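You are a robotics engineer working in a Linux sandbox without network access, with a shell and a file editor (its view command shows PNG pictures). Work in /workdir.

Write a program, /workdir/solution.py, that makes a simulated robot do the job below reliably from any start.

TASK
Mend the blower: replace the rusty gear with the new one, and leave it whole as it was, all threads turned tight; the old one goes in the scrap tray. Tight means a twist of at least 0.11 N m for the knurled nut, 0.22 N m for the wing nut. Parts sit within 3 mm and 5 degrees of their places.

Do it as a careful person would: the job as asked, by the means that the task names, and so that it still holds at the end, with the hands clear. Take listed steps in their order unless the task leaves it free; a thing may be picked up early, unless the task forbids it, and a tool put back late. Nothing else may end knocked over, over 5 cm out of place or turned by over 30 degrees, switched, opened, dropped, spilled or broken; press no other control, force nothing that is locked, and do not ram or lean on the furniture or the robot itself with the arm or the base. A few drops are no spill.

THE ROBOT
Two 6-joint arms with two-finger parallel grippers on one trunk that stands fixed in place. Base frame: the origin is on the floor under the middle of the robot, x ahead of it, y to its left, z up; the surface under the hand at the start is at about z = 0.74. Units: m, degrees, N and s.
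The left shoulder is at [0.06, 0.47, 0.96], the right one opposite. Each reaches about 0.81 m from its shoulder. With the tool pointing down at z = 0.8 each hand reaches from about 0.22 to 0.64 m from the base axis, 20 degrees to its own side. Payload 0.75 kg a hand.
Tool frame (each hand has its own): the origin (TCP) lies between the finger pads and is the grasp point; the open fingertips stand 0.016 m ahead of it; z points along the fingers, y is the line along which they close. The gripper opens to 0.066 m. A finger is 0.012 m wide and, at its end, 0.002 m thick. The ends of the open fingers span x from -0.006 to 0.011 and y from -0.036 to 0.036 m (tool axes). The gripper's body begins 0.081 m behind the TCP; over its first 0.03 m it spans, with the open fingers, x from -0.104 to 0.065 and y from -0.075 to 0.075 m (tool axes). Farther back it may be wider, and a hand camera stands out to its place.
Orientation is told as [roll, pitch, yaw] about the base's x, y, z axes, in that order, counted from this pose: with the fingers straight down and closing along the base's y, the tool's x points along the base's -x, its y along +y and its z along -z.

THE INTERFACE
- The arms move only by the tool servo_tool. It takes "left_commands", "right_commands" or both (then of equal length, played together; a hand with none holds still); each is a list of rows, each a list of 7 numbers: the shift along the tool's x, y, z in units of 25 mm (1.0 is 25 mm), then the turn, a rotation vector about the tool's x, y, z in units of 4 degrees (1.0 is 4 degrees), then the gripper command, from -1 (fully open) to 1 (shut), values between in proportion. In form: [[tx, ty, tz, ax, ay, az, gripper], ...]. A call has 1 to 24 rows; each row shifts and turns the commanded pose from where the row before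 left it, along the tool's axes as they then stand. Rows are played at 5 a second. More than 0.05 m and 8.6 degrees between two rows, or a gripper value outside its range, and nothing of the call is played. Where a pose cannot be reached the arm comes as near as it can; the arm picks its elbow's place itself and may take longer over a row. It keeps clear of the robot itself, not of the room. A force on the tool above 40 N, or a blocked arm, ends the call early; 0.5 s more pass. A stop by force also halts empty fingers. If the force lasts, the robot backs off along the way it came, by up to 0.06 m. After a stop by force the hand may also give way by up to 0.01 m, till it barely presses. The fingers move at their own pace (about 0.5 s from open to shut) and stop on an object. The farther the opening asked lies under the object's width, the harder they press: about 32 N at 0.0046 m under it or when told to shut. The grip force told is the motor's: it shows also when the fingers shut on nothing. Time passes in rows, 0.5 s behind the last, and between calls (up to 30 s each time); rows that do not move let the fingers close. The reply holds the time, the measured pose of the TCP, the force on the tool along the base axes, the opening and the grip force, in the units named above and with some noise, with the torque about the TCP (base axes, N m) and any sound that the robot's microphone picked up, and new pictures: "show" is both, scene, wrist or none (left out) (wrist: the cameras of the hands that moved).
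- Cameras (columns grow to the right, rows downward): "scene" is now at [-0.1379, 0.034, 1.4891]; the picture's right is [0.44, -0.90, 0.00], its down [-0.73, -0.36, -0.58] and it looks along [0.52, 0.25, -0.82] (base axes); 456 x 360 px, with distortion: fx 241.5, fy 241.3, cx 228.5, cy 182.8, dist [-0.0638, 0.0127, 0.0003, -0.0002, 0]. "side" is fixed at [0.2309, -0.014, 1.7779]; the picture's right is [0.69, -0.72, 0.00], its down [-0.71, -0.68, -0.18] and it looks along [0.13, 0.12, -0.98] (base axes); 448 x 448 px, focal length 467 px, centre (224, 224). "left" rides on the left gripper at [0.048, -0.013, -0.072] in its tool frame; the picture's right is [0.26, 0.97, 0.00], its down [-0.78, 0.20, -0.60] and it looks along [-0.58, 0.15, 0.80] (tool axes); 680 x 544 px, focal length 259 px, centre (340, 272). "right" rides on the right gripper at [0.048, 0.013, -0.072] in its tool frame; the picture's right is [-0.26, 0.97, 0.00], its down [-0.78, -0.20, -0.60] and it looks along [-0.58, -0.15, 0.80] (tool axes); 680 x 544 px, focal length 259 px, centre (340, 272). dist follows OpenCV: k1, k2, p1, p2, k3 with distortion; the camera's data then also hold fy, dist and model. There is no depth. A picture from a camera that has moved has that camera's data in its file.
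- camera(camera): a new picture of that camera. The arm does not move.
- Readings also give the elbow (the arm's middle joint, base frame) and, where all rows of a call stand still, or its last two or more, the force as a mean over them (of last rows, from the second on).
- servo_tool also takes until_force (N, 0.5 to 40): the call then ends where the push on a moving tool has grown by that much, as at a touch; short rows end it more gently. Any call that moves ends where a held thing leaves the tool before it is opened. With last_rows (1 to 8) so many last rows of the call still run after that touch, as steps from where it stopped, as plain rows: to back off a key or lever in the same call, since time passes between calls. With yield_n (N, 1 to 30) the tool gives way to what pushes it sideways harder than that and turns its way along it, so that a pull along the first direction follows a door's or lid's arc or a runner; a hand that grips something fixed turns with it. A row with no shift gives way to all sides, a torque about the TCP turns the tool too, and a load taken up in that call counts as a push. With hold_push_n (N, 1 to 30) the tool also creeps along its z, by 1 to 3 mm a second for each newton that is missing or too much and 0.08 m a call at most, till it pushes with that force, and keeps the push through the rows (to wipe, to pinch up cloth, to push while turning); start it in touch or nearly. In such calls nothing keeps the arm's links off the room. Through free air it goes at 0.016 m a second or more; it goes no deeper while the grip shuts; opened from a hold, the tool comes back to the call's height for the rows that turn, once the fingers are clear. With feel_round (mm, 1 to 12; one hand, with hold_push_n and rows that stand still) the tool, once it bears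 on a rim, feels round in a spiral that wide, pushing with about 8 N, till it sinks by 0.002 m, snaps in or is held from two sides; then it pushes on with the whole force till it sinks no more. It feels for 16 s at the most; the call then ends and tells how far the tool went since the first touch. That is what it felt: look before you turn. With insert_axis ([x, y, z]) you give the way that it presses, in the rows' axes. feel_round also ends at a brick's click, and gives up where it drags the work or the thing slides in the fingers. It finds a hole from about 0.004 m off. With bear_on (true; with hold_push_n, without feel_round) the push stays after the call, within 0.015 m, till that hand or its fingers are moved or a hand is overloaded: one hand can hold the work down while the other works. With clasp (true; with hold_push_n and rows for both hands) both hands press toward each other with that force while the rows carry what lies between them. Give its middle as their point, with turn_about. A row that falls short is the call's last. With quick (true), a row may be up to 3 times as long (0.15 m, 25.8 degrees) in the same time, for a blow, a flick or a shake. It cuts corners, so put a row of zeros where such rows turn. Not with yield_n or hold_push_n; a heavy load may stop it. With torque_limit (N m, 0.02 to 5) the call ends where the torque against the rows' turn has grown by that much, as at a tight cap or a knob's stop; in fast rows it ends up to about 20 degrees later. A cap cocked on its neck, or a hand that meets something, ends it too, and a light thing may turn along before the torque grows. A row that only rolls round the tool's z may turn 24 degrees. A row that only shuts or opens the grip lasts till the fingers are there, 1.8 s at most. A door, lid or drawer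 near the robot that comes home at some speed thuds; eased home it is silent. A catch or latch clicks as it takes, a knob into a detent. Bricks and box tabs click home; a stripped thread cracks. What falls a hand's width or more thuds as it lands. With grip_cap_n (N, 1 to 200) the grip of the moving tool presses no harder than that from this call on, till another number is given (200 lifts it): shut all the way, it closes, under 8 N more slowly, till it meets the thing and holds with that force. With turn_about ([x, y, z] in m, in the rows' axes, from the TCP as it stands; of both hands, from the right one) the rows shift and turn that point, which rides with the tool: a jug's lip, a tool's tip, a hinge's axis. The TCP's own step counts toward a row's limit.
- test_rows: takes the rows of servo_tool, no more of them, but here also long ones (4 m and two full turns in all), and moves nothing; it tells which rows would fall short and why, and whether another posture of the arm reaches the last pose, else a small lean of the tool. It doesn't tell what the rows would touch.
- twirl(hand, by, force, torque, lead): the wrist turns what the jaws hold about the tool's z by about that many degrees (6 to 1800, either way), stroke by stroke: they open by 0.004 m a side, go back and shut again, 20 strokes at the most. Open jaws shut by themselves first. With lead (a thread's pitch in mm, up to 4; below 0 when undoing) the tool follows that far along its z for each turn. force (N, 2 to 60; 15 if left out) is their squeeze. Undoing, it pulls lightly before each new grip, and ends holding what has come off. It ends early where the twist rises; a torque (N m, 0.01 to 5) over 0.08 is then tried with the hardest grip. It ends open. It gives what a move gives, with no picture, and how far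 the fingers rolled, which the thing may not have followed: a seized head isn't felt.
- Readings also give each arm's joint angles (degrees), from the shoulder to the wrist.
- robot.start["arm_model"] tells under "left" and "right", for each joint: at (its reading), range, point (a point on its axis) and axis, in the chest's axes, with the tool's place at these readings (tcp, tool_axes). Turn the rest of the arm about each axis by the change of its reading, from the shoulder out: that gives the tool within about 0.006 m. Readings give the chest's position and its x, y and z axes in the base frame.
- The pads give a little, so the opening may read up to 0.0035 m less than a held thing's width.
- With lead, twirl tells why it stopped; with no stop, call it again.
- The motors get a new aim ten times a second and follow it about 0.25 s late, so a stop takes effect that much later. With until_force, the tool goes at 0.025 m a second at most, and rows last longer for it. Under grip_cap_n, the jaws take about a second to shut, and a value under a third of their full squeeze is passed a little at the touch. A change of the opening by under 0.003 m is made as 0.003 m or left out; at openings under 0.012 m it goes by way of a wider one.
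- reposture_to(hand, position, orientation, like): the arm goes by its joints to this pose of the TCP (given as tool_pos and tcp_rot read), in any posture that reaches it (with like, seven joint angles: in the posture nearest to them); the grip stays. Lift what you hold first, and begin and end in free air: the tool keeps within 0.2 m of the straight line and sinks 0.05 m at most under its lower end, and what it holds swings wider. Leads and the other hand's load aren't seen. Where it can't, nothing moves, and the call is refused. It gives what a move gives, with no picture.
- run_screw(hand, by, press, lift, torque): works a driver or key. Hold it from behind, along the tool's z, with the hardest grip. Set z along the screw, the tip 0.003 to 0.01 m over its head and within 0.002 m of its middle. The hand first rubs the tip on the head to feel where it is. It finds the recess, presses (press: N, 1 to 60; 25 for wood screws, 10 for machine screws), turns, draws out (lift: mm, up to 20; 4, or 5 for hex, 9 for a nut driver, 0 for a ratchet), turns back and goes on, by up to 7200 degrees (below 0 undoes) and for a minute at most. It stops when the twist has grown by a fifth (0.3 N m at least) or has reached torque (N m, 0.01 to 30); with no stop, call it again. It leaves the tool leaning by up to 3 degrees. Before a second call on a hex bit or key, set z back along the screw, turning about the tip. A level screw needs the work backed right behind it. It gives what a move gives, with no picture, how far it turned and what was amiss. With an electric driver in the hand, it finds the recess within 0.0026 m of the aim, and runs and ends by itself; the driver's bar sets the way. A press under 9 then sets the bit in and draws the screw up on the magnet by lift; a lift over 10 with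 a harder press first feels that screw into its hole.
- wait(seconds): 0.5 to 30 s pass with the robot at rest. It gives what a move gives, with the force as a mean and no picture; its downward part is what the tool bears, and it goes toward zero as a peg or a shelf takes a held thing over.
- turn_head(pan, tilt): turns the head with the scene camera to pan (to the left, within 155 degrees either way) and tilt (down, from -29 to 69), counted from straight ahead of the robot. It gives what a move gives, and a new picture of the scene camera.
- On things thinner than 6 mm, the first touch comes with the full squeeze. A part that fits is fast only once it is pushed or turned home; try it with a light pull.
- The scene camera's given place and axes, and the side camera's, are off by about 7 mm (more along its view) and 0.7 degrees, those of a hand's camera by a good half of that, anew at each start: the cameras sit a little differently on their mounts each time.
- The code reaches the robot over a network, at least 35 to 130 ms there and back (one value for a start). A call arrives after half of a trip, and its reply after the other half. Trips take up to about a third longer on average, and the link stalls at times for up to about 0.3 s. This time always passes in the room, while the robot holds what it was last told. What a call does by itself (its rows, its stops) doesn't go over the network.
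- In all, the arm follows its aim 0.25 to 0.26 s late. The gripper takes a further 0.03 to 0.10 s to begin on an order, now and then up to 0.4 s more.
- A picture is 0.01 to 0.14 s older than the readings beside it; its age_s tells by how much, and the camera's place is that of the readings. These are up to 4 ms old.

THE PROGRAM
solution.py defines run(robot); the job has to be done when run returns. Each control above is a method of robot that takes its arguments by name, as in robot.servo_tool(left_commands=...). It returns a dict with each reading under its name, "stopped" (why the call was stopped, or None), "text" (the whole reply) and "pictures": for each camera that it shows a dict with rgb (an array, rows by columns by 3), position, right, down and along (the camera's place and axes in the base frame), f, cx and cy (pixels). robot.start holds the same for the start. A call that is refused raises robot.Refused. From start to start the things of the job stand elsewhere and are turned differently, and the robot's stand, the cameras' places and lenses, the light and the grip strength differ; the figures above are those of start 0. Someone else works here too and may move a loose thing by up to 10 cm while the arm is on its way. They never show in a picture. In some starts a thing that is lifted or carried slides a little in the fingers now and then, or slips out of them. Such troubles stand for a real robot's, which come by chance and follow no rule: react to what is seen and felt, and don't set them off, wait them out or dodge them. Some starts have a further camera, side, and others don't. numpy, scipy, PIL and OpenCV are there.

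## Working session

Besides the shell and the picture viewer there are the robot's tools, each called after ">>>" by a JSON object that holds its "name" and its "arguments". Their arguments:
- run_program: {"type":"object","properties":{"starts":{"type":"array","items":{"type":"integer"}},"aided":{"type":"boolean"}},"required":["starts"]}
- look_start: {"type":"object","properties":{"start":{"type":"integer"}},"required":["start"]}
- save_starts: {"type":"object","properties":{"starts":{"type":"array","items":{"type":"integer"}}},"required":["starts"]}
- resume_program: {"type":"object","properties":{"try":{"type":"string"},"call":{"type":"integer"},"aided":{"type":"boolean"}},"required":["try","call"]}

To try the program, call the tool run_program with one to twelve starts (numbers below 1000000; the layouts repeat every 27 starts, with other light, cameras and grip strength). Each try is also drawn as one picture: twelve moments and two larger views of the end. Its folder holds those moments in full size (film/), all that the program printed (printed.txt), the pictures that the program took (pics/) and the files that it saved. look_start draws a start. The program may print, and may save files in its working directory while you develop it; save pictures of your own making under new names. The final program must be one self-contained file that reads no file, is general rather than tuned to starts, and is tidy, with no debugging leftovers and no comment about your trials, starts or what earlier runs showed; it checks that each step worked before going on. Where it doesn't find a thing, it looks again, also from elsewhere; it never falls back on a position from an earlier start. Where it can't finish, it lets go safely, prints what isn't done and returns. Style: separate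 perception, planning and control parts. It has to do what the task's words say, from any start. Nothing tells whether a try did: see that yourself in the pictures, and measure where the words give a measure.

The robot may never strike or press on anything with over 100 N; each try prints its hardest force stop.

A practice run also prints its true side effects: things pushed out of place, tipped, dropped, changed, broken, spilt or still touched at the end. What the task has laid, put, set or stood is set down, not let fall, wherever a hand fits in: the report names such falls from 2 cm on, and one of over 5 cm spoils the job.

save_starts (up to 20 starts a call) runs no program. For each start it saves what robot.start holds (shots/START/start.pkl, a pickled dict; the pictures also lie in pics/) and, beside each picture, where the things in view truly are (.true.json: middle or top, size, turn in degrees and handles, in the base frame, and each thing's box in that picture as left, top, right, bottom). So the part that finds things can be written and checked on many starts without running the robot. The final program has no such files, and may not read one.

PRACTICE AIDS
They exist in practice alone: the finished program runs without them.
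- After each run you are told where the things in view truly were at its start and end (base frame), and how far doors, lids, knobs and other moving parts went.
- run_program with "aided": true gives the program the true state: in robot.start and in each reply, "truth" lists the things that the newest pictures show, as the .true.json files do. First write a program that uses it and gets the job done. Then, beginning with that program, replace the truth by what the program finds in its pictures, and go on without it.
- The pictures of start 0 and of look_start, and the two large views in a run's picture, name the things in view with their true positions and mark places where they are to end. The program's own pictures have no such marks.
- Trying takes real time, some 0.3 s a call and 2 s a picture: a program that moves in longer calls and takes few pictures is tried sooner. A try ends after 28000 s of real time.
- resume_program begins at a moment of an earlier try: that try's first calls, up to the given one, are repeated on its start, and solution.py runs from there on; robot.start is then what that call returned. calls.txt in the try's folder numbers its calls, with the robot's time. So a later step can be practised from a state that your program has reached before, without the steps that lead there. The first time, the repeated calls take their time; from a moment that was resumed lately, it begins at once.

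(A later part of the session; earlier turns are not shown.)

```bash
cd /workdir; cat src/35_world.py src/40_plan.py; cat tools/rec.py
```

```text
# How high on a part's axis the tool's origin goes, the opening that holds it, and the opening to come with.
Grip = namedtuple('Grip', 'z width gap')


# A place at which a fallen part can be pinched: a point in it, the line along which the jaws close, and the opening.
Hold = namedtuple('Hold', 'point line width')


class Part:
    """A thing of the job. Its place is in the tool's frame while held, in the housing's while mounted,
    and else in the base frame; None until it has been seen. Its gates are the heights at which it meets a
    pin on its way down to its seat, and it looks the same after a turn by its period (0: by any angle).
    A nut has the twist (N m) that counts as tight, and the angle by which it has been unwound.
    A part is tipped while it may lie in another way than upright; its rests are the turns that lead to such ways."""

    def __init__(self, name, shape, grip=None, seat=None, gates=(), period=0, teeth=0, tight=0.0, rests=(), holds=()):
        self.name, self.shapes, self.grip, self.seat, self.gates = name, [shape(False), shape(True)], grip, seat, gates
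        self.period, self.teeth, self.tight, self.rests, self.holds = period, teeth, tight, [(0, 0, 0), *rests], holds
        self.place, self.mounted, self.holder, self.tipped = seat, seat is not None, None, False
        self.unwound, self.width = 0.0, 0.0
        self.radius = np.linalg.norm(self.shape.corners[:, :2], axis=1).max()
        self.middle = (self.shape.corners.min(axis=0) + self.shape.corners.max(axis=0)) / 2

    @property
    def shape(self):
        return self.shapes[self.tipped]

    def frame(self, calibration):
        """Its pose in the base frame."""
        if self.holder:
            return self.holder.tool @ self.place
        return calibration.housing @ self.place if self.mounted else self.place

    def resting(self, rotation):
        """Its pose, so turned, on level ground with its middle over the origin."""
        return pose((*-(rotation @ self.middle)[:2], -(self.shape.corners @ rotation[2]).min()), rotation)


def job_parts():
    along_x, along_y, along_z = np.eye(3)
    gear = dict(grip=Grip(38, 15, 30), seat=upright(GEAR_X, 0, 52), gates=[PIN_TOP], teeth=36,
                rests=[(16, 0, 0), (105, 0, 0), (127, 0, 0), (180, 0, 0)],
                holds=[Hold((0, 0, 27), along_y, 15), Hold((0, 0, 4), along_y, 56.5), Hold((20, 0, 4), along_z, 8)])
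    parts = {
        'knurl': Part('knurled nut', knurled_nut_shape, Grip(19, 28.7, 42), upright(POST_X, 0, 131), [POST_TOP],
                      tight=0.11, rests=[(90, 0, 0), (180, 0, 0)],
                      holds=[Hold((0, 0, 8.5), along_y, 29), Hold((8, 0, 8.5), along_z, 17)]),
        'crank': Part('crank', crank_shape, Grip(18, 31.4, 42), upright(POST_X, 0, HUB_TOP, -90), [POST_TOP, SQUARE_TOP],
                      360, rests=[(87, 0, 0), (-87, 0, 0), (0, 206, 0)],
                      holds=[Hold((0, 0, 7), along_y, 31.4), Hold((78.5, 0, 42), along_x, 22), Hold((78.5, 0, 42), along_y, 22),
                             Hold((35, 0, 4), along_y, 15), Hold((35, 0, 4), along_z, 7.8)]),
        'bridge': Part('gear bridge', bridge_shape, Grip(17.3, 37.4, 54), upright(BRIDGE_X, 0, 86),
                       [POST_TOP, SQUARE_TOP, HUB_TOP, STUD_TOP, PIN_TOP], 360,
                       rests=[(90, 0, 0), (0, 16, 0), (0, -16, 0)],
                       holds=[Hold((x, 0, 4), line, width) for x in (0, -20, 20, -45, 45)
                              for line, width in ((along_y, 37.4), (along_z, 8))]),
        'wheel': Part('crank wheel', wheel_shape, Grip(62, 23.4, 40), upright(POST_X, 0, 62), [POST_TOP], 90, 40,
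                      rests=[(14, 0, 0), (108, 0, 0), (180, 0, 0)],
                      holds=[Hold((0, 0, 50), along_y, 23.4), Hold((0, 0, 32), along_y, 23.4), Hold((22, 0, 4), along_z, 8)]),
        'rusty': Part('rusty gear', partial(gear_shape, 'rust'), **gear),
        'new': Part('new gear', partial(gear_shape, 'brass'), **gear),
        'tray': Part('scrap tray', tray_shape, period=180),
    }
    for key, x in zip(('inner', 'outer'), STUD_XS):
        parts[key] = Part(f'{key} wing nut', wing_nut_shape, Grip(19.5, 16.7, 30), upright(x, 0, 94), [STUD_TOP], 180,
                          tight=0.22, rests=[(16, 0, 0), (101, 0, 0), (114, 0, 0)],
                          holds=[Hold((0, 0, 8), along_y, 16.7), Hold((0, 0, 18.5), along_x, 44), Hold((0, 0, 6), along_z, 11.7)])
    parts['new'].place, parts['new'].mounted = None, False
    return parts


class View:
    """A hand camera's picture, with the poses (in the camera's frame) at which things should appear."""

    def __init__(self, arm, picture, parts):
        self.arm, self.picture, self.parts = arm, picture, parts
        self.joints, self.opening, self.calibration = arm.joints, arm.opening, arm.calibration

    @property
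    def tool(self):
        return inverse(self.calibration.mount)

    @property
    def base(self):
        return self.tool @ inverse(self.calibration.tool(self.joints))

    @property
    def housing(self):
        return self.base @ self.calibration.housing

    def carrier(self, part):
        return self.tool if part.holder else self.housing if part.mounted else self.base

    def carried(self):
        fingers = [(FINGER_SCREENS[side], self.tool @ pose((0, side * self.opening / 2, 0))) for side in (-1, 1)]
        return fingers + [(part.shape, self.tool @ part.place) for part in self.parts if part.holder is self.arm]

    def around(self, but=None):
        """Everything that is known, but for one part."""
        resting = [(part.shape, self.carrier(part) @ part.place) for part in self.parts
                   if not part.holder and part.place is not None]
        return [(shape, frame) for shape, frame in [(HOUSING, self.housing)] + resting + self.carried()
                if but is None or shape is not but.shape]

    def sight_fingers(self):
        """Learns how the camera sits on the gripper."""
        told = inverse(self.calibration.told_mount)
        _, guess = best_match(self.picture, [(finger_outline(self.opening, 0.35), np.eye(4))], [], [told],
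                              lattice((12, 12, 14), 1), 70)
        fit = fit_shape(self.picture, finger_outline(self.opening), guess, spread(4, 0.3),
                        [(BACKDROP, np.eye(4))], centre=told)
        if fit.support > 0.85:
            self.calibration.saw_fingers(fit)
        return fit.support > 0.85

    def fit_housing(self, doubt):
        expected, covariance = self.calibration.expect_housing(self.joints, doubt)
        riders = [(part.shape, part.place) for part in self.parts if part.mounted]
        guess, error = expected, math.sqrt(np.trace(covariance[:3, :3]))
        if error > 8:
            swing, reach = (48, (130, 130, 0)) if doubt > 30 else (16, (60, 60, 24))
            _, guess = best_match(self.picture, [(HOUSING, np.eye(4))] + riders, self.carried(),
                                  [expected @ upright(0, 0, 0, yaw) for yaw in range(-swing, swing + 1, 4)],
                                  lattice(reach, 3) @ expected[:3, :3].T)
        spans = (8, 6, 4, 3, 2.5, 2) if error > 2 else (4, 2.5, 2)
        return fit_shape(self.picture, HOUSING, guess, np.linalg.inv(4 * covariance), self.carried(), riders,
                         spans, expected)

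    def sight_housing(self):
        """Learns from the housing's edges where it and the camera are, allowing that it may have been moved."""
        self.calibration.moved_to(self.joints)
        best, best_doubt = None, None
        for doubt in (0.1, 3, 15, 50):
            fit = self.fit_housing(doubt)
            if best is None or fit.support > best.support + 0.06:
                best, best_doubt = fit, doubt
            if best.support > 0.76:
                break
        if best.support > 0.62:
            self.calibration.saw_housing(self.joints, best, best_doubt)
        return best.support > 0.62

    def fit_part(self, part, guess, prior):
        others = self.around(part) + [(BACKDROP, np.eye(4))] * bool(part.holder)
        phases = np.array([0, -120, 120]) / part.teeth if part.teeth else [0]
        return max((fit_shape(self.picture, part.shape, guess @ upright(0, 0, 0, phase), prior, others, spans=(5, 3, 2, 2))
                    for phase in phases), key=lambda fit: fit.length)

    def match(self, part, frames, shifts):
        return best_match(self.picture, [(part.shape, np.eye(4))], self.around(part), frames, shifts)

    def best_fit(self, part, guesses, shift, angle):
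        """Fits a part from each guess, with shift and angle as the errors to expect. If the best fit is good, the
        part takes its place. Gives the share of the edges that were found then, and else 0."""
        fit = max((self.fit_part(part, guess, spread(shift, angle, guess)) for guess in guesses),
                  key=lambda fit: fit.length * fit.support)
        colour = self.match(part, [fit.pose], np.zeros((1, 3)))[0]
        if fit.length < 25 or min(fit.support, colour) < 0.25 or fit.support + colour < 0.85:
            return 0.0
        part.place = inverse(self.carrier(part)) @ fit.pose
        if part.period == 90 and not part.holder:
            pitch = 360 / part.teeth
            part.place = part.place @ upright(0, 0, 0, pitch * round(square_angle(self.picture, fit.pose) / pitch))
        return fit.support

    def guesses(self, part, reach, turns):
        """Where a part should appear, and where its colours match best within reach and at the turns (in its own axes)."""
        guesses = [self.carrier(part) @ part.place]
        if any(reach) or len(turns) > 1:
            pivot = pose((0, 0, part.grip.z - 10)) if part.grip else np.eye(4)
            frames = [guesses[0] @ pivot @ pose(rotation=turn(vector)) @ inverse(pivot) for vector in turns]
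            matched = self.match(part, frames, lattice(reach, max(1.0, max(reach) / 16)) @ guesses[0][:3, :3].T)[1]
            guesses += [matched @ pose(slide) for slide in lattice((reach[0] * (part.period == 360), 0, 0), 4)]
        return guesses

    def sight(self, part, shift, angle, reach=(0, 0, 0), turns=((0, 0, 0),)):
        return self.best_fit(part, self.guesses(part, reach, turns), shift, angle)

    def sight_held(self, part):
        """Learns how a part sits in the fingers, also after it has slid or swung."""
        place, pads, usual = part.place, pose((3, 0, 12)), 0.5 if part.teeth else 0.7
        if self.sight(part, 1.5, 2.5) > usual:
            return True
        part.place = place
        guesses = [self.tool @ pads @ pose((slide, 0, 0), turn((0, angle, 0))) @ inverse(pads) @ place
                   for angle in range(-28, 29, 4) for slide in (0, -4, 4)]
        guesses += self.guesses(part, (8, 8, 8), [place[1, :3] * angle for angle in range(-60, 61, 5)])
        if self.best_fit(part, guesses, 1.5, 2.5) > usual - 0.25:
            return True
        part.place = place
        return False

    def sight_loose(self, part, reach=14):
        turns = [(0, 0, angle) for angle in (range(-12, 13, 3) if part.period > 90 else [0])]
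        found = self.sight(part, (2, 2, 2.5), (0.6, 0.6, 4), (reach, reach, 4), turns)
        if found:
            part.place = upright(*part.place[:3, 3], yaw_of(part.place))
        return found

    def search(self, part, centre, reach):
        """Looks all over the table round a place; the part takes the best match's place if that is good."""
        self.picture.blank(self.around(part))
        base, step = self.base, np.clip(part.radius / 11, 2, 5)
        yaws = np.arange(0, part.period, 12) if part.period > 90 else [0]
        score, frame = best_match(self.picture, [(part.shape, np.eye(4))], [],
                                  [base @ upright(*centre[:2], TABLE_TOP, yaw) for yaw in yaws],
                                  lattice((reach, reach, 0), step) @ base[:3, :3].T)
        self.picture.unblank()
        if score > 0.4:
            part.place = inverse(base) @ frame
        return score > 0.4


def spot(picture, bodies, period, step, known=()):
    """A rough pose on the table of these bodies, from the head camera, apart from known ones; None if not seen."""
    camera = inverse(picture.told)
    picture.blank([(shape, camera @ frame) for shape, frame in known])
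    frames = [camera @ upright(420, 0, TABLE_TOP, yaw) for yaw in range(0, period or 1, 12)]
    score, frame = best_match(picture, bodies, [], frames, lattice((250, 650, 0), step) @ camera[:3, :3].T)
    return picture.told @ frame if score > 0.3 else None


class TableMap:
    """Where the table has been seen to be bare, and where the standing leaflet covers it."""

    STEP, CORNER = 10.0, np.array([150.0, -800.0])

    def __init__(self):
        self.bare, self.leaflet = np.zeros((2, 70, 161), bool)
        self.points = at_height(np.argwhere(~self.bare) * self.STEP + self.CORNER, TABLE_TOP)

    def update(self, view):
        ahead = apply(view.base, self.points)
        pixels = view.picture.project(ahead)
        seen = (ahead[:, 2] > 20) & view.picture.inside(pixels, 3) & (pixels[:, 1] < 0.75 * len(view.picture.rgb))
        seen[seen] = np.isinf(cast(view.around(), np.zeros(3), unit(ahead[seen]))[0])
        seen = cv2.erode(seen.reshape(self.bare.shape).astype(np.uint8), np.ones((3, 3))) > 0
        for cells, material, least in ((self.bare, 'table', 0.25), (self.leaflet, 'paper', 0.6)):
            likeness = view.picture.shows(MATERIAL[material], ahead).reshape(cells.shape).astype(np.float32)
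            cells[seen] = cv2.medianBlur(likeness, 3)[seen] > least

    def leaflet_points(self):
        return np.vstack([self.points[self.leaflet.ravel()] + UP * height for height in (80, 160)])

    def cells(self, points):
        index = ((points[..., :2] - self.CORNER) / self.STEP).round().astype(int)
        return tuple(np.moveaxis(np.clip(index, 0, np.array(self.bare.shape) - 1), -1, 0))

    def room(self, obstacles):
        """For each cell, the distance to the nearest obstacle point or unknown ground."""
        free = np.pad(self.bare[1:-1, 1:-1], 1)
        free[self.cells(obstacles)] = False
        return distance_transform_edt(free) * self.STEP


# ======================================================================================
# Planning
# ======================================================================================

SWIVEL_LIMIT = 170.0
UPRIGHT_REACH, FAR_REACH, DECK_EDGE = 595.0, 650.0, 200.0
SEARCH_OFFSETS = np.vstack([(0, 0), ring(0.6, 4), ring(1.0, 4, start=45)])


def choose_arm(arms, housing, part):
    """The arm that does a part: the one nearest to the blower, unless the part's seat is too far for it."""
    main = min(arms, key=lambda arm: arm.chain.distance(housing[:3, 3]))
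    if part.seat is None and part.place is None:
        return main
    point = part.place[:3, 3] if part.seat is None else apply(housing, part.seat[:3, 3])
    return min(arms, key=lambda arm: max(arm.chain.distance(point), UPRIGHT_REACH) - 10 * (arm is main))


def lies_in_tray(part, tray):
    return bool((np.abs(apply(inverse(tray.place), part.place[:3, 3])[:2]) < (45, 25)).all())


def obstacle_points(calibration, parts, table, but=None):
    bodies = [(HOUSING, calibration.housing)] + [(part.shape, part.frame(calibration)) for part in parts
                                                 if part is not but and part.place is not None and not part.holder]
    return np.vstack([apply(frame, np.vstack([shape.points[::3], shape.corners[::3]])) for shape, frame in bodies]
                     + [table.leaflet_points()])


def clearance(tool, gap, obstacles):
    """The least distance between the gripper and the obstacle points, but for those on the tool's axis."""
    half = gap / 2
    boxes = np.array([[(-8, half, 0), (12, half + 9, 16)], [(-14, half, -17), (15, half + 16, 0)],
                      [(-21, half + 2, -35), (20, half + 24, -17)], [(-30, half + 5, -81), (24, half + 28, -35)],
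                      [(24, 0, -110), (75, 40, -58)], [(-104, 0, -250), (65, 75, -81)]])
    points = apply(inverse(tool), obstacles)
    points = points[(points[:, 2] < 10) & (np.abs(np.linalg.norm(points[:, :2], axis=1) - 100) < 86)]
    points[:, 1] = np.abs(points[:, 1])
    outside = np.maximum(np.maximum(boxes[:, 0] - points[:, None], points[:, None] - boxes[:, 1]), 0)
    return float(np.linalg.norm(outside, axis=2).min(initial=100))


def merit(arm, tool, gap, obstacles):
    """How well a pose suits an arm: room round the gripper, little rolling, and level jaws where it must lean."""
    swivel, leaning = arm.chain.swivel(tool), arm.chain.reachable(tool)
    slant = math.degrees(math.asin(abs(leaning[2, 1])))
    return min(clearance(leaning, gap, obstacles), 20) - 0.015 * abs(swivel - arm.swivel) - slant \
        - 100 * (abs(swivel) > SWIVEL_LIMIT - 6)


def grip_pose(part, frame, heading):
    """The tool's pose for gripping a part that lies at this pose; flat sides set the heading up to a half turn."""
    if part.period >= 180:
        heading += wrap(yaw_of(frame) - heading, 180)
    return tool_at(apply(frame, (0, 0, part.grip.z)), heading)


def choose_grip(arm, part, obstacles):
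    """The heading to grip a part with, such that it can also be put on its seat."""
    frame, seat = part.frame(arm.calibration), arm.calibration.housing @ part.seat

    def worth(angle):
        value = merit(arm, grip_pose(part, frame, yaw_of(frame) + angle), part.grip.gap, obstacles)
        if part.period == 360:
            at_seat = arm.chain.swivel(grip_pose(part, seat, yaw_of(seat) + angle))
            value -= 100 * (abs(at_seat) > SWIVEL_LIMIT - 6)
        return value

    return yaw_of(frame) + max(range(0, 360, 180 if part.period >= 180 else 15), key=worth)


def choose_yaw(arm, part, frame, obstacles):
    """Of the poses that equal this one for the held part, the one that suits the arm best."""
    frames = [frame @ upright(0, 0, 0, yaw) for yaw in range(0, 360, part.period or 15)]
    return max(frames, key=lambda option: merit(arm, option @ inverse(part.place), part.grip.gap, obstacles))


def footprint(part):
    """A row of points along a part and the radius round them that covers it."""
    corners = part.shape.corners
    radius = np.abs(corners[:, 1]).max()
    low, high = corners[:, 0].min() + radius, corners[:, 0].max() - radius
    return np.linspace(low, high, 2 + int(max(high - low, 0) / 15)), radius


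def spare_room(table, room, part, positions, yaws):
    """The gap that would be left round the part at each of these places on the table."""
    spine, radius = footprint(part)
    along = np.stack([np.cos(np.radians(yaws)), np.sin(np.radians(yaws))], axis=-1)
    return room[table.cells(positions[:, None, :2] + spine[:, None] * along[:, None])].min(axis=1) - radius


def choose_parking(arm, taker, part, table, obstacles):
    """A pose on the bare table for the held part, from where the taker (an arm) can pick it up again."""
    room = table.room(obstacles)
    spots = table.points[(room.ravel() > 20) & (table.points[:, 0] > DECK_EDGE + 100)]
    seat = apply(arm.calibration.housing, part.seat[:3, 3])
    cost = np.linalg.norm(spots[:, :2] - seat[:2], axis=1) / 100
    for chain in (arm.chain, taker.chain):
        distance = chain.distance(spots)
        cost += np.maximum(np.abs(distance - 390) - 70, 0) / 80 + np.maximum(distance - 580, 0) / 8
    options = []
    for swivel in range(-120, 121, 30):
        yaws = arm.chain.bearing(spots) + swivel + yaw_of(part.frame(arm.calibration)) - heading_of(arm.tool)
        spare = spare_room(table, room, part, spots, yaws)
        slant = np.maximum(arm.chain.distance(spots) - 580, 0) * abs(math.sin(math.radians(swivel)))
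        total = cost + np.maximum(45 - spare, 0) / 5 + abs(swivel - arm.swivel) / 200 + slant / 10
        options += zip(total[spare > 12], spots[spare > 12], yaws[spare > 12])
    for _, spot, yaw in sorted(options, key=lambda option: option[0])[:1500]:
        frame = upright(*spot, yaw)
        if clearance(arm.chain.reachable(frame @ inverse(part.place)), part.grip.gap, obstacles) > 15:
            return frame
    return None


def lookouts(chain):
    """Poses from which a hand camera sees the arm's side of the table."""
    side = np.sign(chain.shoulder[1])
    return [tool_at((x, side * y, 1050), side * heading)
            for x, y, heading in ((300, 420, 0), (300, 200, -10), (400, 400, -80), (400, 300, 80), (450, 560, -60))]


def vantage(chain, point, height, swivel=0.0):
    """A pose at that height from which the hand camera sees a point, as near over it as the arm easily gets."""
    bearing, distance = chain.bearing(point), np.clip(chain.distance(point) - 20, 240, 560 - 0.3 * height)
    position = chain.shoulder[:2] + distance * np.array([math.cos(math.radians(bearing)), math.sin(math.radians(bearing))])
    return tool_at((*position, TABLE_TOP + height), bearing + swivel)


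def shows_well(tool, point):
    """Whether a point lies in the hand camera's picture and not behind a finger."""
    x, y, z = apply(inverse(tool), point)
    return -0.45 * z < x < 0.45 * z and (abs(y) < 0.2 * z or x > 0.05 * z)
import sys,time; sys.path.insert(0,'/workdir/tools')
from held import *
def lying(part, point, step):
    return [upright(*point, yaw) @ part.resting(turn(rest)) for rest in part.rests
            for yaw in (range(0, 360, step) if rest[0] % 180 or rest[1] else range(0, part.period, step) if part.period > 90 else [0])]
def unlike(part, f, g):
    if part.period <= 90: return np.degrees(np.arccos(np.clip(f[:3, 2] @ g[:3, 2], -1, 1)))
    return norm(turn_vector(f[:3, :3].T @ g[:3, :3]))
def match_across(views, part, frame, shifts):
    scores = sum(stencil_scores(view.picture, *stencil(view.picture, [(part.shape, base @ frame)], view.carried(), 26), shifts @ base[:3, :3].T)
                 for view, base in views) / len(views)
    return scores.max(), pose(frame[:3, 3] + shifts[scores.argmax()], frame[:3, :3])
def turned(part, frame, vector):
    return nudged(frame @ pose(part.middle), np.r_[0, 0, 0, vector]) @ pose(-part.middle)
def fit_across(views, part, frame):
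    covariance = np.linalg.inv(spread(3, 8)); fits = []
    for view, base in views + views:
        both = np.kron(np.eye(2), base[:3, :3]); prior = np.linalg.inv(both @ covariance @ both.T); guess = base @ frame
        if len(fits) < 2: guess = fit_shape(view.picture, part.shape, guess, prior, view.around(part), spans=(7, 5, 4)).pose
        fit = view.fit_part(part, guess, prior); fits.append(fit)
        frame = inverse(base) @ fit.pose
        covariance = both.T @ np.linalg.inv(fit.information + prior * 0.3) @ both + np.linalg.inv(spread(1, 1))
    return frame, fits[-2:]
def recognise(views, part, point, reach, K=5):
    for view in views: view.picture.blank(view.around(part), 0.25)
    views = [(view, view.base) for view in views]
    shifts = np.vstack([lattice((reach, reach, 0), reach / 6) + UP * z for z in (0, 9, 18)])
    picks = []
    for rest in part.rests:
        period = 360 if rest[0] % 180 or rest[1] else part.period if part.period > 90 else 1
        yaws = np.arange(0, period, 10 if part.period == 360 else 20)
        M = [match_across(views, part, upright(*point, yaw) @ part.resting(turn(rest)), shifts) for yaw in yaws]
        sc = np.array([m[0] for m in M]); picks.append(M[sc.argmax()])
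        if period == 360: picks.append(M[np.where(np.abs(wrap(yaws - yaws[sc.argmax()])) > 60, sc, -1).argmax()])
    out = []; top = max(p[0] for p in picks)
    for first in picks:
        if first[0] < 0.6 * top: continue
        best = first = match_across(views, part, first[1], lattice((3, 3, 4.5), 1.5))
        for step in (14, 10, 6):
            for axis in np.eye(3):
                best = max([best] + [match_across(views, part, turned(part, best[1], axis * sense * step), lattice((3, 3, 3), 1.5)) for sense in (-1, 1)], key=lambda m: m[0])
        for b in (first, best):
            frame, fits = fit_across(views, part, b[1])
            out.append(((frame, b[1], np.mean([f.support for f in fits]), np.mean([f.length for f in fits])), match_across(views, part, frame, lattice((1, 1, 1), 1))[0], b[0]))
    return out
if __name__=='__main__':
    D=pickle.load(open('out/drops.pkl','rb')); R={}
    a,b=map(int,sys.argv[1:3]); PP=[job_parts(),job_parts()]
    for n in list(range(len(D)))[a::b]:
        rng=np.random.default_rng(n); d=D[n]; c=np.array(d['truth'][0][0])*1000
        V=[view(d['views'][j],P) for j,P in zip((-2,-1),PP)]; part=PP[0][d['name']]; part.tipped=True
        pt=c+np.r_[rng.uniform(-6,6,2),0]; pt[2]=TABLE_TOP+50*(c[2]>TABLE_TOP+52)
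        R[n]=recognise(V,part,pt,18 if part.period<360 else 28); part.tipped=False
    pickle.dump(R,open(f'out/rec{a}.pkl','wb'))
```

```bash
cd /workdir; cat src/50_control.py
```

```text
# ======================================================================================
# Control
# ======================================================================================

class Trouble(Exception):
    """A step did not work."""


class Arm:
    """One arm. Poses given to it are true poses of the tool; it makes up for offsets and joint friction."""

    def __init__(self, robot, side):
        self.robot, self.side, self.chain = robot, side, Chain(robot.start, side)
        self.calibration, self.load, self.gap, self.aim_known = None, None, FULL_OPENING, False
        self.senses, self.home = np.zeros(6), tool_at(self.chain.shoulder * (0, 1, 0) + (330, 0, 1070), 0)
        self.read(robot.start)
        self.aim = self.joints

    def read(self, reply):
        def reading(name):
            return np.asarray(reply[f'{self.side}_{name}'], float)

        rotation = Rotation.from_euler('xyz', reading('tcp_rot'), degrees=True).as_matrix() @ TOOL_DOWN
        self.told = pose(reading('tool_pos') * 1000, rotation)
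        self.joints = self.chain.solve(self.told, reading('joint angles')[Chain.JOINTS])
        self.force, self.torque = reading('wrist_force'), reading('wrist_torque')
        self.opening, self.squeeze = 1000 * float(reading('opening')), float(reading('finger_force'))
        self.reply = reply
        frame, slopes = self.chain.motion(self.joints)
        wrist = apply(frame, self.chain.wrist)
        self.moments = (np.degrees(slopes[:3]).T + np.cross(slopes[3:].T, wrist - frame[:3, 3]))[:3] @ self.force / 1000
        self.reach = norm((wrist - self.chain.shoulder)[:2]) / 1000

    @property
    def push(self):
        """The downward push of the tool in newtons, beyond the friction of a sinking shoulder."""
        return -(self.moments[1] + 0.6) / self.reach - 1.5

    @property
    def pull(self):
        """The upward pull, beyond the friction of a rising shoulder."""
        return (self.moments[1] - 1.1) / self.reach - 3.2

    @property
    def tool(self):
        return self.calibration.tool(self.joints)

    @property
    def tip(self):
        """The point that is steered, as a pose in the tool's frame: the foot of the load, if there is one."""
        return pose(self.load.place[:3, 3]) if self.load else np.eye(4)

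    @property
    def swivel(self):
        return -self.chain.roll_sign * self.joints[5]

    @property
    def stop(self):
        """Why the last call was stopped; empty if it was not."""
        return self.reply['stopped'] or ''

    def heading_for(self, point, swivel):
        """The heading of the tool over a point at which the wrist is rolled so far."""
        heading = self.chain.bearing(point)
        return heading + swivel + self.chain.roll_sign * self.joints_for(tool_at(point, heading))[5]

    def joints_for(self, tool):
        seed = self.joints.copy()
        seed[5] += self.chain.roll_sign * yaw_of(inverse(self.tool) @ tool)
        joints = self.calibration.joints_for(tool, seed)
        joints[5] = wrap(joints[5])
        return joints

    def leads(self, joints, senses):
        """How far the aim of each joint has to lead it for it to turn in these senses (-1 to 1)."""
        reach = norm((apply(self.chain.forward(joints), self.chain.wrist) - self.chain.shoulder)[:2]) / 1000
        forward = np.array([0.14, 0.35 - 1.3 * reach, 0.1, 0.1, 0.3, 0.15])
        backward = np.array([-0.15, -0.45 - 4.0 * reach, -0.75, -0.1, -0.2, -0.2])
        return (forward + backward) / 2 + senses * (forward - backward) / 2

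    def reposture(self, told):
        """Goes through free air to a pose as the readings tell it, by a call that makes the commanded pose known."""
        angles = Rotation.from_matrix(told[:3, :3] @ TOOL_DOWN).as_euler('xyz', degrees=True)
        like = np.insert(self.chain.solve(told, self.joints * (1, 1, 1, 1, 1, told is not self.home)), 2, 0)
        self.read(self.robot.reposture_to(hand=self.side, position=(told[:3, 3] / 1000).tolist(),
                                          orientation=angles.tolist(), like=like.tolist()))
        self.aim, self.aim_known = self.chain.solve(told, self.joints), not self.stop

    def play(self, aims, **options):
        """Plays one row for each aim (six joint angles). False if the robot stopped short."""
        for first in range(0, len(aims), 24):
            rows, last = [], self.chain.forward(self.aim)
            for aim in aims[first:first + 24]:
                following = self.chain.forward(aim)
                step, last = inverse(last) @ following, following
                rows.append([*(step[:3, 3] / 25), *(turn_vector(step) / 4), 1 - 2 * self.gap / FULL_OPENING])
            self.read(self.robot.servo_tool(**{f'{self.side}_commands': np.array(rows).tolist()}, **options))
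            if self.stop or 'out of reach' in self.reply['text']:
                self.aim, self.aim_known = self.joints, False
                return False
            self.aim = aims[first:first + 24][-1]
        return True

    def ramp(self, first, aim, shift=30.0, angle=7.5):
        """Aims that lead from the first to this one, with the tool on a straight line."""
        start, end = self.chain.forward(first), self.chain.forward(aim)
        change = aim - first
        swing = math.hypot(abs(change[5] - change[0]), norm(turn_vector(start.T[:3, :3] @ end[:3, :3])[:2]))
        count = max(1, math.ceil(max(norm(end[:3, 3] - start[:3, 3]) / shift, swing / angle)))
        aims = []
        for share in np.arange(1, count) / count:
            guess = first + share * change
            position = start[:3, 3] + share * (end[:3, 3] - start[:3, 3])
            aims.append(self.chain.solve(pose(position, self.chain.forward(guess)[:3, :3]), guess))
        return aims + [aim]

    def step(self, target):
        """One short move toward the target. Sideways errors are taken up by the stiff joints alone."""
        frame, slopes = self.chain.motion(self.joints, self.tip)
        error = difference(self.chain.forward(self.joints_for(target)) @ self.tip, frame)
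        outward = unit(np.r_[(frame[:3, 3] - self.chain.shoulder)[:2], 0])
        error[:3] -= 0.3 * (error[:3] @ outward) * outward
        wanted = np.zeros(6)
        wanted[2] = np.linalg.solve(slopes, error * (0, 0, 1, 0, 0, 0))[2] * np.clip((self.joints[2] - 40) / 15, 0, 1)
        wanted[[0, 1, 4]] = np.linalg.solve(slopes[:3, [0, 1, 4]], error[:3] - slopes[:3, 2] * wanted[2])
        wanted[5] = (error[5] - slopes[5] @ wanted) / slopes[5, 5]
        lead = self.aim - self.joints
        turning = np.abs(wanted) > (0.03, 0.12, 0.25, np.inf, np.inf, 0.3)
        senses = np.where(turning, np.sign(wanted), self.senses)
        edge = self.leads(self.joints, senses * (0.6, 0.75, 0.7, 0, 0, 1))
        jumps = turning & ((senses != self.senses) | (np.arange(6) == 0)) & (senses * (edge - lead) > 0)
        if jumps[1]:
            lead[4] = self.leads(self.joints, -0.7 * senses[1])[4]
        lead[jumps], self.senses = edge[jumps], senses
        wanted[5] *= turning[5]
        start, pan = self.joints + lead, self.joints[0]
        done = self.play((self.ramp(self.aim, start) if jumps[1] else []) + self.ramp(start, start + wanted, 8, 6))
        if not self.aim_known and abs(self.joints[0] - pan) > 0.1:
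            self.aim = np.r_[self.joints[0] + self.leads(self.joints, np.sign(self.joints[0] - pan))[0], self.aim[1:]]
        return done

    def miss(self, target):
        return difference(target @ self.tip, self.tool @ self.tip)

    def travel(self, target, shift=30.0):
        """Moves on a straight line, by so many millimetres a row; it ends within a few of the target."""
        goal = self.joints_for(self.chain.reachable(target, self.tip))
        self.senses = np.where(np.abs(goal - self.joints) > 0.4, np.sign(goal - self.joints), 0)
        start = self.joints + self.leads(self.joints, self.senses)
        if not self.play(self.ramp(self.aim, start) + self.ramp(start, goal + self.leads(goal, self.senses), shift)):
            raise Trouble(f'the {self.side} arm was stopped on its way')

    def rise(self, height, shift=10.0):
        self.travel(raised(self.tool, height), shift)

    def settle(self, target, tolerance, slack=1.0):
        """Steps until the tool is within tolerance of the target sideways, and within slack in height."""
        for _ in range(8):
            miss = self.miss(target)
            if norm(miss[:2]) < tolerance and abs(miss[2]) < slack and abs(miss[5]) < 1.5 * tolerance:
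                return True
            if self.push > 12:
                break
            self.step(target if abs(miss[2]) > slack / 2 else raised(target, -miss[2]))
        return False

    def lower(self, target, beyond=0.0, force=5.0, stride=2.5):
        """Sinks to the target in ever shorter steps, and so far beyond it. False if something bears the tool before."""
        for _ in range(50):
            height = -self.miss(target)[2]
            if height < 0.7 - beyond:
                return True
            if not self.step(raised(target, max(height - max(0.45 * height, stride), -beyond))):
                return False
            if self.push > force * (1 if height + self.miss(target)[2] < 0.5 else 2):
                return False
        return False

    def lift(self, height, force=5.0, stride=2.5):
        """Rises in short steps. False if something holds the tool back."""
        target = raised(self.tool, height)
        for _ in range(30):
            left = self.miss(target)[2]
            if left < 1.5:
                return True
            if not self.step(raised(target, min(0.0, stride - left))):
                return False
            if self.pull > force and left - self.miss(target)[2] < 0.5:
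                return False
        return False

    def ease(self, push=None):
        """Takes the strain off the joints, or leaves only a downward push of so many newtons."""
        self.senses = np.zeros(6)
        lead = self.leads(self.joints, self.senses)
        if push is not None:
            lead[1:3] = self.leads(self.joints, np.array([0, 1, 0, 0, 0, 0]))[1:3] + push * self.reach * np.array([0.21, 0.05])
        self.play(self.ramp(self.aim, self.joints + lead))

    def feel_round(self):
        """Circles under a light push until a load that bears on a rim slips in, and pushes it on."""
        self.ease(2)
        self.play([self.aim] * 2, hold_push_n=2, feel_round=3)
        self.aim, self.aim_known = self.joints, False
        self.ease()

    def spin(self, swivel, rate=24.0, **options):
        """Rolls the wrist alone, by so many degrees a row. False if it was stopped."""
        change = np.r_[np.zeros(5), -self.chain.roll_sign * swivel - self.aim[5]]
        count = max(1, math.ceil(abs(change[5]) / rate + 1e-6))
        return self.play([self.aim + change * row / count for row in range(1, count + 1)], **options)

    def grip(self, gap):
        self.gap = float(np.clip(gap, 0, FULL_OPENING))
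        self.play([self.aim] * 2)
```

```bash
cd /workdir; cat src/55_skills.py
```

```text
class Fitter:
    """Finds, picks, sets down and mounts parts, with one arm at a time."""

    def __init__(self, robot):
        self.robot, self.parts, self.table = robot, job_parts(), TableMap()
        self.arms = [Arm(robot, side) for side in ('left', 'right')]
        self.arm, self.housing, self.fallen = None, None, None

    @property
    def held(self):
        return self.arm.load

    def frame(self, part):
        return part.frame(self.arm.calibration)

    def obstacles(self, but=None):
        return obstacle_points(self.arm.calibration, self.parts.values(), self.table, but)

    def look(self):
        picture = Picture(self.robot.camera(camera=self.arm.side)['pictures'][self.arm.side])
        return View(self.arm, picture, list(self.parts.values()))

    def watch(self):
        """A view of the blower, from which the hand's place beside it has been learnt."""
        for _ in range(2):
            if (view := self.look()).sight_housing():
                self.housing = self.arm.calibration.housing
                return view
        raise Trouble('the blower is not where it was')

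    def survey(self):
        """Clears the head camera's view and looks with it for the blower, the new gear and the tray."""
        for arm in self.arms:
            arm.reposture(arm.home)
        blower = [(HOUSING, np.eye(4))] + [(part.shape, part.place) for part in self.parts.values() if part.mounted]
        for pan, tilt in ((5, 55), (35, 55), (-30, 55), (5, 40)):
            picture = Picture(self.robot.turn_head(pan=pan, tilt=tilt)['pictures']['scene'])
            if self.housing is None:
                self.housing = spot(picture, blower, 360, 8)
            missing = [part for part in self.parts.values() if part.place is None]
            for part in missing if self.housing is not None else []:
                part.place = spot(picture, [(part.shape, np.eye(4))], part.period, 6,
                                  [(shape, self.housing @ place) for shape, place in blower])
            if self.housing is not None and all(part.place is not None for part in missing):
                break
        if self.housing is None:
            raise Trouble('the blower was not found')

    def use(self, arm):
        """Lets this arm take over; the other one goes home."""
        if arm is not self.arm:
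            if self.arm:
                self.go_home()
            self.arm = arm
        if arm.calibration is None:
            self.calibrate()

    def go_home(self):
        if self.arm.calibration:
            self.carry(self.arm.home)
        self.arm.reposture(self.arm.home)

    def calibrate(self):
        """Learns the working arm's errors from its fingers and the blower, and maps its side of the table."""
        arm = self.arm
        arm.grip(FULL_OPENING)
        picture = Picture(self.robot.camera(camera=arm.side)['pictures'][arm.side])
        arm.calibration = Calibration(arm.chain, inverse(arm.told) @ picture.told, self.housing)
        views = [View(arm, picture, list(self.parts.values()))]
        fingers_seen, sightings = views[0].sight_fingers(), 0
        for height, swivel in ((300, 0), (250, 55), (230, -45), (215, 10), (280, -80), (260, 90), (240, -15)):
            arm.travel(vantage(arm.chain, arm.calibration.housing[:3, 3], height if sightings else 300, swivel))
            views.append(self.look())
            fingers_seen = fingers_seen or views[-1].sight_fingers()
            sightings += views[-1].sight_housing()
            if sightings == 4:
                break
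        if sightings < 3 or not fingers_seen:
            arm.calibration = None
            raise Trouble(f'the {arm.side} hand camera could not make out the blower and the fingers')
        self.housing = arm.calibration.housing
        for view in views:
            self.table.update(view)

    def cruise(self):
        """The height at which the hand and its load clear everything on the table."""
        hang = apply(self.held.place, self.held.shape.corners)[:, 2].max() if self.held else 0
        return TABLE_TOP + (HANDLE_TOP if self.parts['crank'].mounted else POST_TOP) + 25 + max(hang, FINGERTIP)

    def go_up(self):
        """Rises into free air."""
        arm = self.arm
        if arm.tool[2, 3] < self.cruise() - 8:
            arm.rise(self.cruise() - arm.tool[2, 3], 20)
        if not arm.aim_known:
            arm.reposture(arm.told)

    def carry(self, target):
        """Goes up, across and down to the target."""
        arm, cruise = self.arm, self.cruise()
        if norm(arm.miss(target)[:2]) > 30 or abs(arm.miss(target)[5]) > 20:
            self.go_up()
            if target[2, 3] < cruise - 4:
                arm.travel(raised(target, cruise - target[2, 3]))
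        arm.travel(target, 20)
        self.check_hold()

    def check_hold(self):
        part = self.held
        if part and self.arm.opening < part.grip.width - 5:
            frame, self.fallen = self.frame(part), part
            self.release(upright(*frame[:2, 3], TABLE_TOP, yaw_of(frame)))
            raise Trouble(f'the {part.name} slipped out of the fingers')

    def look_closely(self, part, reach):
        """Hovers over a loose part's place; true if it is seen there."""
        point, obstacles = part.place[:3, 3], self.obstacles()
        height = 130 if part.grip else 190
        self.carry(max((vantage(self.arm.chain, point, height, swivel) for swivel in range(-150, 151, 30)),
                       key=lambda tool: merit(self.arm, tool, FULL_OPENING, obstacles) + 30 * shows_well(tool, point)))
        return self.look().sight_loose(part, reach)

    def find(self, part):
        """Looks for a loose part where it was last seen, from higher up, and then all over this arm's side."""
        chain, last = self.arm.chain, part.place
        self.arm.grip(0 if self.held else FULL_OPENING)
        if last is not None and self.look_closely(part, 24):
            return True
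        near = [vantage(chain, last[:3, 3], 240, swivel) for swivel in (-70, 70)] if last is not None else []
        for index, tool in enumerate(near + lookouts(chain)):
            self.carry(tool)
            view = self.look()
            centre, reach = (last[:3, 3], 130) if index < len(near) else (apply(tool, (-40, 0, 0)), 280)
            if view.search(part, centre, reach) and self.look_closely(part, 30):
                return True
            part.place = last
            self.table.update(view)
        return False

    def locate(self, part, arm):
        """Finds a loose part, and ends with an arm that reaches it: the given one, if that does."""
        def order():
            point = (self.housing if part.place is None else part.place)[:3, 3]
            return sorted(self.arms, key=lambda other: max(other.chain.distance(point), FAR_REACH) - (other is arm))

        for seeker in order():
            self.use(seeker)
            if self.find(part):
                break
        else:
            raise Trouble(f'the {part.name} was not found')
        if order()[0] is not self.arm:
            self.use(order()[0])
            if not self.find(part):
                raise Trouble(f'the {part.name} was not found again')

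    def sight(self, part):
        """Looks at a part that is about to be gripped, or has just been let go."""
        if not part.mounted:
            found = self.look().sight_loose(part, 8)
        elif part is self.parts['crank']:
            turns = [(0, tilt, yaw) for tilt in (0, 3, 6) for yaw in range(-12, 13, 3)]
            part.place = upright(*part.place[:3, 3], yaw_of(part.place))
            found = self.watch().sight(part, (0.8, 0.8, 1.5), 3, turns=turns)
        else:
            found = self.watch().sight(part, (0.5, 0.5, 2), 2) or part is self.parts['rusty']
        if not found:
            raise Trouble(f'the {part.name} is not where it was')

    def grasp(self, part):
        arm = self.arm
        heading = choose_grip(arm, part, self.obstacles(part))

        def target():
            return arm.chain.reachable(grip_pose(part, self.frame(part), heading))

        arm.grip(part.grip.gap)
        self.carry(raised(target(), 35))
        self.sight(part)
        arm.lower(raised(target(), 4))
        self.sight(part)
        arm.lower(target())
        arm.settle(target(), 0.8, 1.3)
        if norm(arm.miss(target())[:3]) > 3:
            raise Trouble(f'the hand did not get down to the {part.name}')
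        self.close_on(part)
        self.take(part)

    def close_on(self, part):
        self.arm.grip(0)
        if abs(self.arm.opening - part.grip.width) > 2.5:
            raise Trouble(f'the fingers did not close on the {part.name} as they should')

    def take(self, part):
        place = inverse(self.arm.tool) @ self.frame(part)
        place[1, 3] -= apply(place, (0, 0, part.grip.z - 12))[1]
        part.place, part.holder, part.mounted, self.arm.load = place, self.arm, False, part

    def release(self, place, mounted=False):
        self.held.place, self.held.mounted, self.held.holder, self.arm.load = place, mounted, None, None

    def release_on_pins(self):
        """Notes that the held part stays on its pins, at the height and turn that it has now."""
        place = inverse(self.arm.calibration.housing) @ self.frame(self.held)
        self.release(upright(*self.held.seat[:2, 3], place[2, 3], yaw_of(place)), True)

    def sight_held(self, view):
        self.check_hold()
        if not view.sight_held(self.held) and not self.look().sight_held(self.held):
            raise Trouble(f'the {self.held.name} cannot be made out in the fingers')

    def fetch(self, part, arm):
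        """Gets a loose part straight into this arm's fingers, if need be by setting it down nearer first."""
        for _ in range(3):
            self.locate(part, arm)
            self.grasp(part)
            self.arm.rise(15, 5)
            self.sight_held(self.look())
            if self.arm is arm and tilt_of(TOOL_DOWN @ part.place[:3, :3]) < 4:
                return
            self.park(arm)
        raise Trouble(f'the {part.name} does not sit straight in the fingers')

    def pull_off(self):
        """Lifts the held part off its pins. False if it sticks."""
        arm, part = self.arm, self.held
        free = TABLE_TOP + part.gates[0] + 6
        if not arm.lift(5, 16):
            return False
        arm.rise(max(free + 10 - self.frame(part)[2, 3], 0), 5)
        self.check_hold()
        return arm.lift(free - self.frame(part)[2, 3], 16)

    def take_off(self, part):
        self.grasp(part)
        if not self.pull_off():
            raise Trouble(f'the {part.name} does not come off')

    def let_go(self, on_pins=False):
        """Opens the fingers round the held part where it stands, and lifts them clear."""
        arm, part = self.arm, self.held
        arm.ease()
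        if on_pins:
            self.release_on_pins()
        else:
            self.release(upright(*self.frame(part)[:3, 3], yaw_of(self.frame(part))))
        arm.grip(part.grip.gap)
        arm.rise(35)

    def set_down(self, frame):
        """Stands the held part at a pose, feeling for the ground."""
        arm, part = self.arm, self.held
        self.carry(raised(frame @ inverse(part.place), 20))
        self.look().sight_held(part)
        self.check_hold()
        if arm.lower(frame @ inverse(part.place), 14) or self.frame(part)[2, 3] > frame[2, 3] + 12:
            raise Trouble(f'the {part.name} did not come to stand')
        self.let_go()
        self.look().sight_loose(part)

    def park(self, taker=None):
        """Puts the held part on a bare spot of the table, from where the taker (an arm) can pick it up."""
        arm, part = self.arm, self.held
        self.go_up()
        self.check_hold()
        self.look().sight_held(part)
        for _ in range(4):
            frame = choose_parking(arm, taker or arm, part, self.table, self.obstacles())
            if frame is None:
                break
            above = frame @ inverse(part.place)
            self.carry(raised(above, self.cruise() - above[2, 3]))
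            self.table.update(self.look())
            room = self.table.room(self.obstacles())
            if spare_room(self.table, room, part, frame[None, :3, 3], np.array([yaw_of(frame)]))[0] > 5:
                return self.set_down(frame)
        raise Trouble(f'there is no room on the table for the {part.name}')

    def over_seat(self, goal, height):
        """The tool's pose with the held part over its goal (in the housing's frame), at a height above the table."""
        return self.arm.calibration.housing @ raised(goal, height - goal[2, 3]) @ inverse(self.held.place)

    def straighten(self, goal, height):
        """Leans the tool so that a part that has swung in the fingers stands upright again."""
        if tilt_of(TOOL_DOWN @ self.held.place[:3, :3]) > 18:
            raise Trouble(f'the {self.held.name} has swung round in the fingers')
        if tilt_of(self.frame(self.held)) > 2.5:
            self.arm.travel(self.over_seat(goal, height), 5)

    def line_up(self, goal, height):
        """Brings the held part over its pins, checked by a picture taken there."""
        self.straighten(goal, max(self.height(self.held), height + 3))
        self.arm.lower(self.over_seat(goal, height))
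        for _ in range(3):
            self.sight_held(self.watch())
            miss = self.arm.miss(self.over_seat(goal, height))
            if norm(miss[:2]) < 0.5 and abs(miss[5]) * self.held.radius < 35:
                break
            self.arm.settle(self.over_seat(goal, height), 0.35, 4)

    def come_over(self, goal):
        """Carries the held part to above its pins, upright."""
        for height in (22, 10):
            self.carry(self.over_seat(goal, self.held.gates[0] + height))
            self.sight_held(self.watch())

    def height(self, part, x=0.0):
        """How high above the table a part's foot is, at a place along it."""
        return apply(self.frame(part), (x, 0, 0))[2] - self.arm.calibration.housing[2, 3]

    def past(self, gate):
        """Whether the held part has gone well over the pins that end at this height."""
        pins = [POST_X] if gate > STUD_TOP else STUD_XS
        holes = np.subtract(pins, BRIDGE_X) if self.held is self.parts['bridge'] else [0]
        return max(self.height(self.held, x) for x in holes) < gate - 2.5

    def pass_gate(self, goal, gate):
        """Lowers the held part past the top of a pin. Where it bears on that, it is lifted and tried again beside
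        it; a part that is held on its axis feels round first."""
        arm, part = self.arm, self.held
        for offset in SEARCH_OFFSETS:
            aside = pose((*offset, 0)) @ goal
            self.line_up(aside, gate + 3.5)
            passed = arm.lower(self.over_seat(aside, gate - 5), 0, 4, 2)
            if not passed and part.period < 360:
                arm.feel_round()
            self.sight_held(self.watch())
            if self.past(gate):
                return self.straighten(goal, self.height(part))
            arm.lift(gate + 5 - self.height(part), 16)
        raise Trouble(f'the {part.name} does not go onto its pins')

    def put_on(self, part, fitting_turn=0.0):
        """Lowers the held part over its pins onto its seat. It goes on turned by the fitting turn, and is turned back."""
        arm, housing, seat = self.arm, self.arm.calibration.housing, part.seat[2, 3]
        final = inverse(housing) @ choose_yaw(arm, part, housing @ part.seat, self.obstacles())
        goal = final @ upright(0, 0, 0, fitting_turn)
        self.come_over(goal)
        for gate in part.gates[len(part.gates) > 1:]:
            self.pass_gate(goal, gate)
        if self.height(part) > seat + 16:
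            arm.travel(self.over_seat(goal, seat + 12), 5)
        arm.lower(self.over_seat(goal, seat), 5)
        if abs(fitting_turn) > 1:
            arm.spin(arm.swivel - fitting_turn, 4)
        self.sight_held(self.watch())
        if self.height(part) > seat + 2.5:
            raise Trouble(f'the {part.name} does not go down onto its seat')
        self.let_go(True)
        self.sight(part)

    def square_turn(self, arm):
        """Looks closely at the mounted wheel, and gives the angle at which its square stands."""
        self.use(arm)
        wheel = self.parts['wheel']
        point = apply(self.frame(wheel), (0, 0, wheel.grip.z + 45))
        arm.grip(FULL_OPENING)
        self.carry(tool_at(point, arm.chain.bearing(point) + np.clip(arm.swivel, -150, 150)))
        self.sight(wheel)
        return wrap(yaw_of(wheel.place), 90)

    def recover(self):
        """Leaves the hand empty and in free air, and finds a part that has fallen."""
        arm = self.arm
        if arm is None or arm.calibration is None:
            return
        try:
            self.check_hold()
        except Trouble as trouble:
            print(f'Trouble: {trouble}.')
        if part := self.held:
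            place = inverse(arm.calibration.housing) @ self.frame(part)
            on_pins = norm((place - part.seat)[:2, 3]) < 8 and place[2, 3] < part.gates[0] + 2
            if on_pins and not self.pull_off():
                self.let_go(True)
            else:
                self.park()
        arm.grip(max(arm.gap, arm.opening + 12 * (arm.gap == 0)))
        self.go_up()
        if self.fallen:
            self.find_fallen(self.fallen)
            self.fallen = None

    def find_fallen(self, part):
        """Looks for a part that has slipped out of the fingers, first on its pins."""
        last, seat = part.place, apply(self.arm.calibration.housing, part.seat[:3, 3])
        if norm(last[:2, 3] - seat[:2]) < 30:
            self.arm.grip(FULL_OPENING)
            self.carry(vantage(self.arm.chain, seat, self.cruise() - TABLE_TOP, np.clip(self.arm.swivel, -150, 150)))
            view, yaw = self.watch(), yaw_of(last) - yaw_of(self.arm.calibration.housing)
            part.place, part.mounted = upright(*part.seat[:2, 3], part.seat[2, 3] + 7 * bool(part.tight), yaw), True
            turns = [(0, 0, angle) for angle in range(-45, 46, 5)] if part.period else [(0, 0, 0)]
            if view.sight(part, (0.5, 0.5, 2), 3, (0, 0, 6), turns):
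                return
            part.place, part.mounted = last, False
        self.locate(part, self.arm)
```

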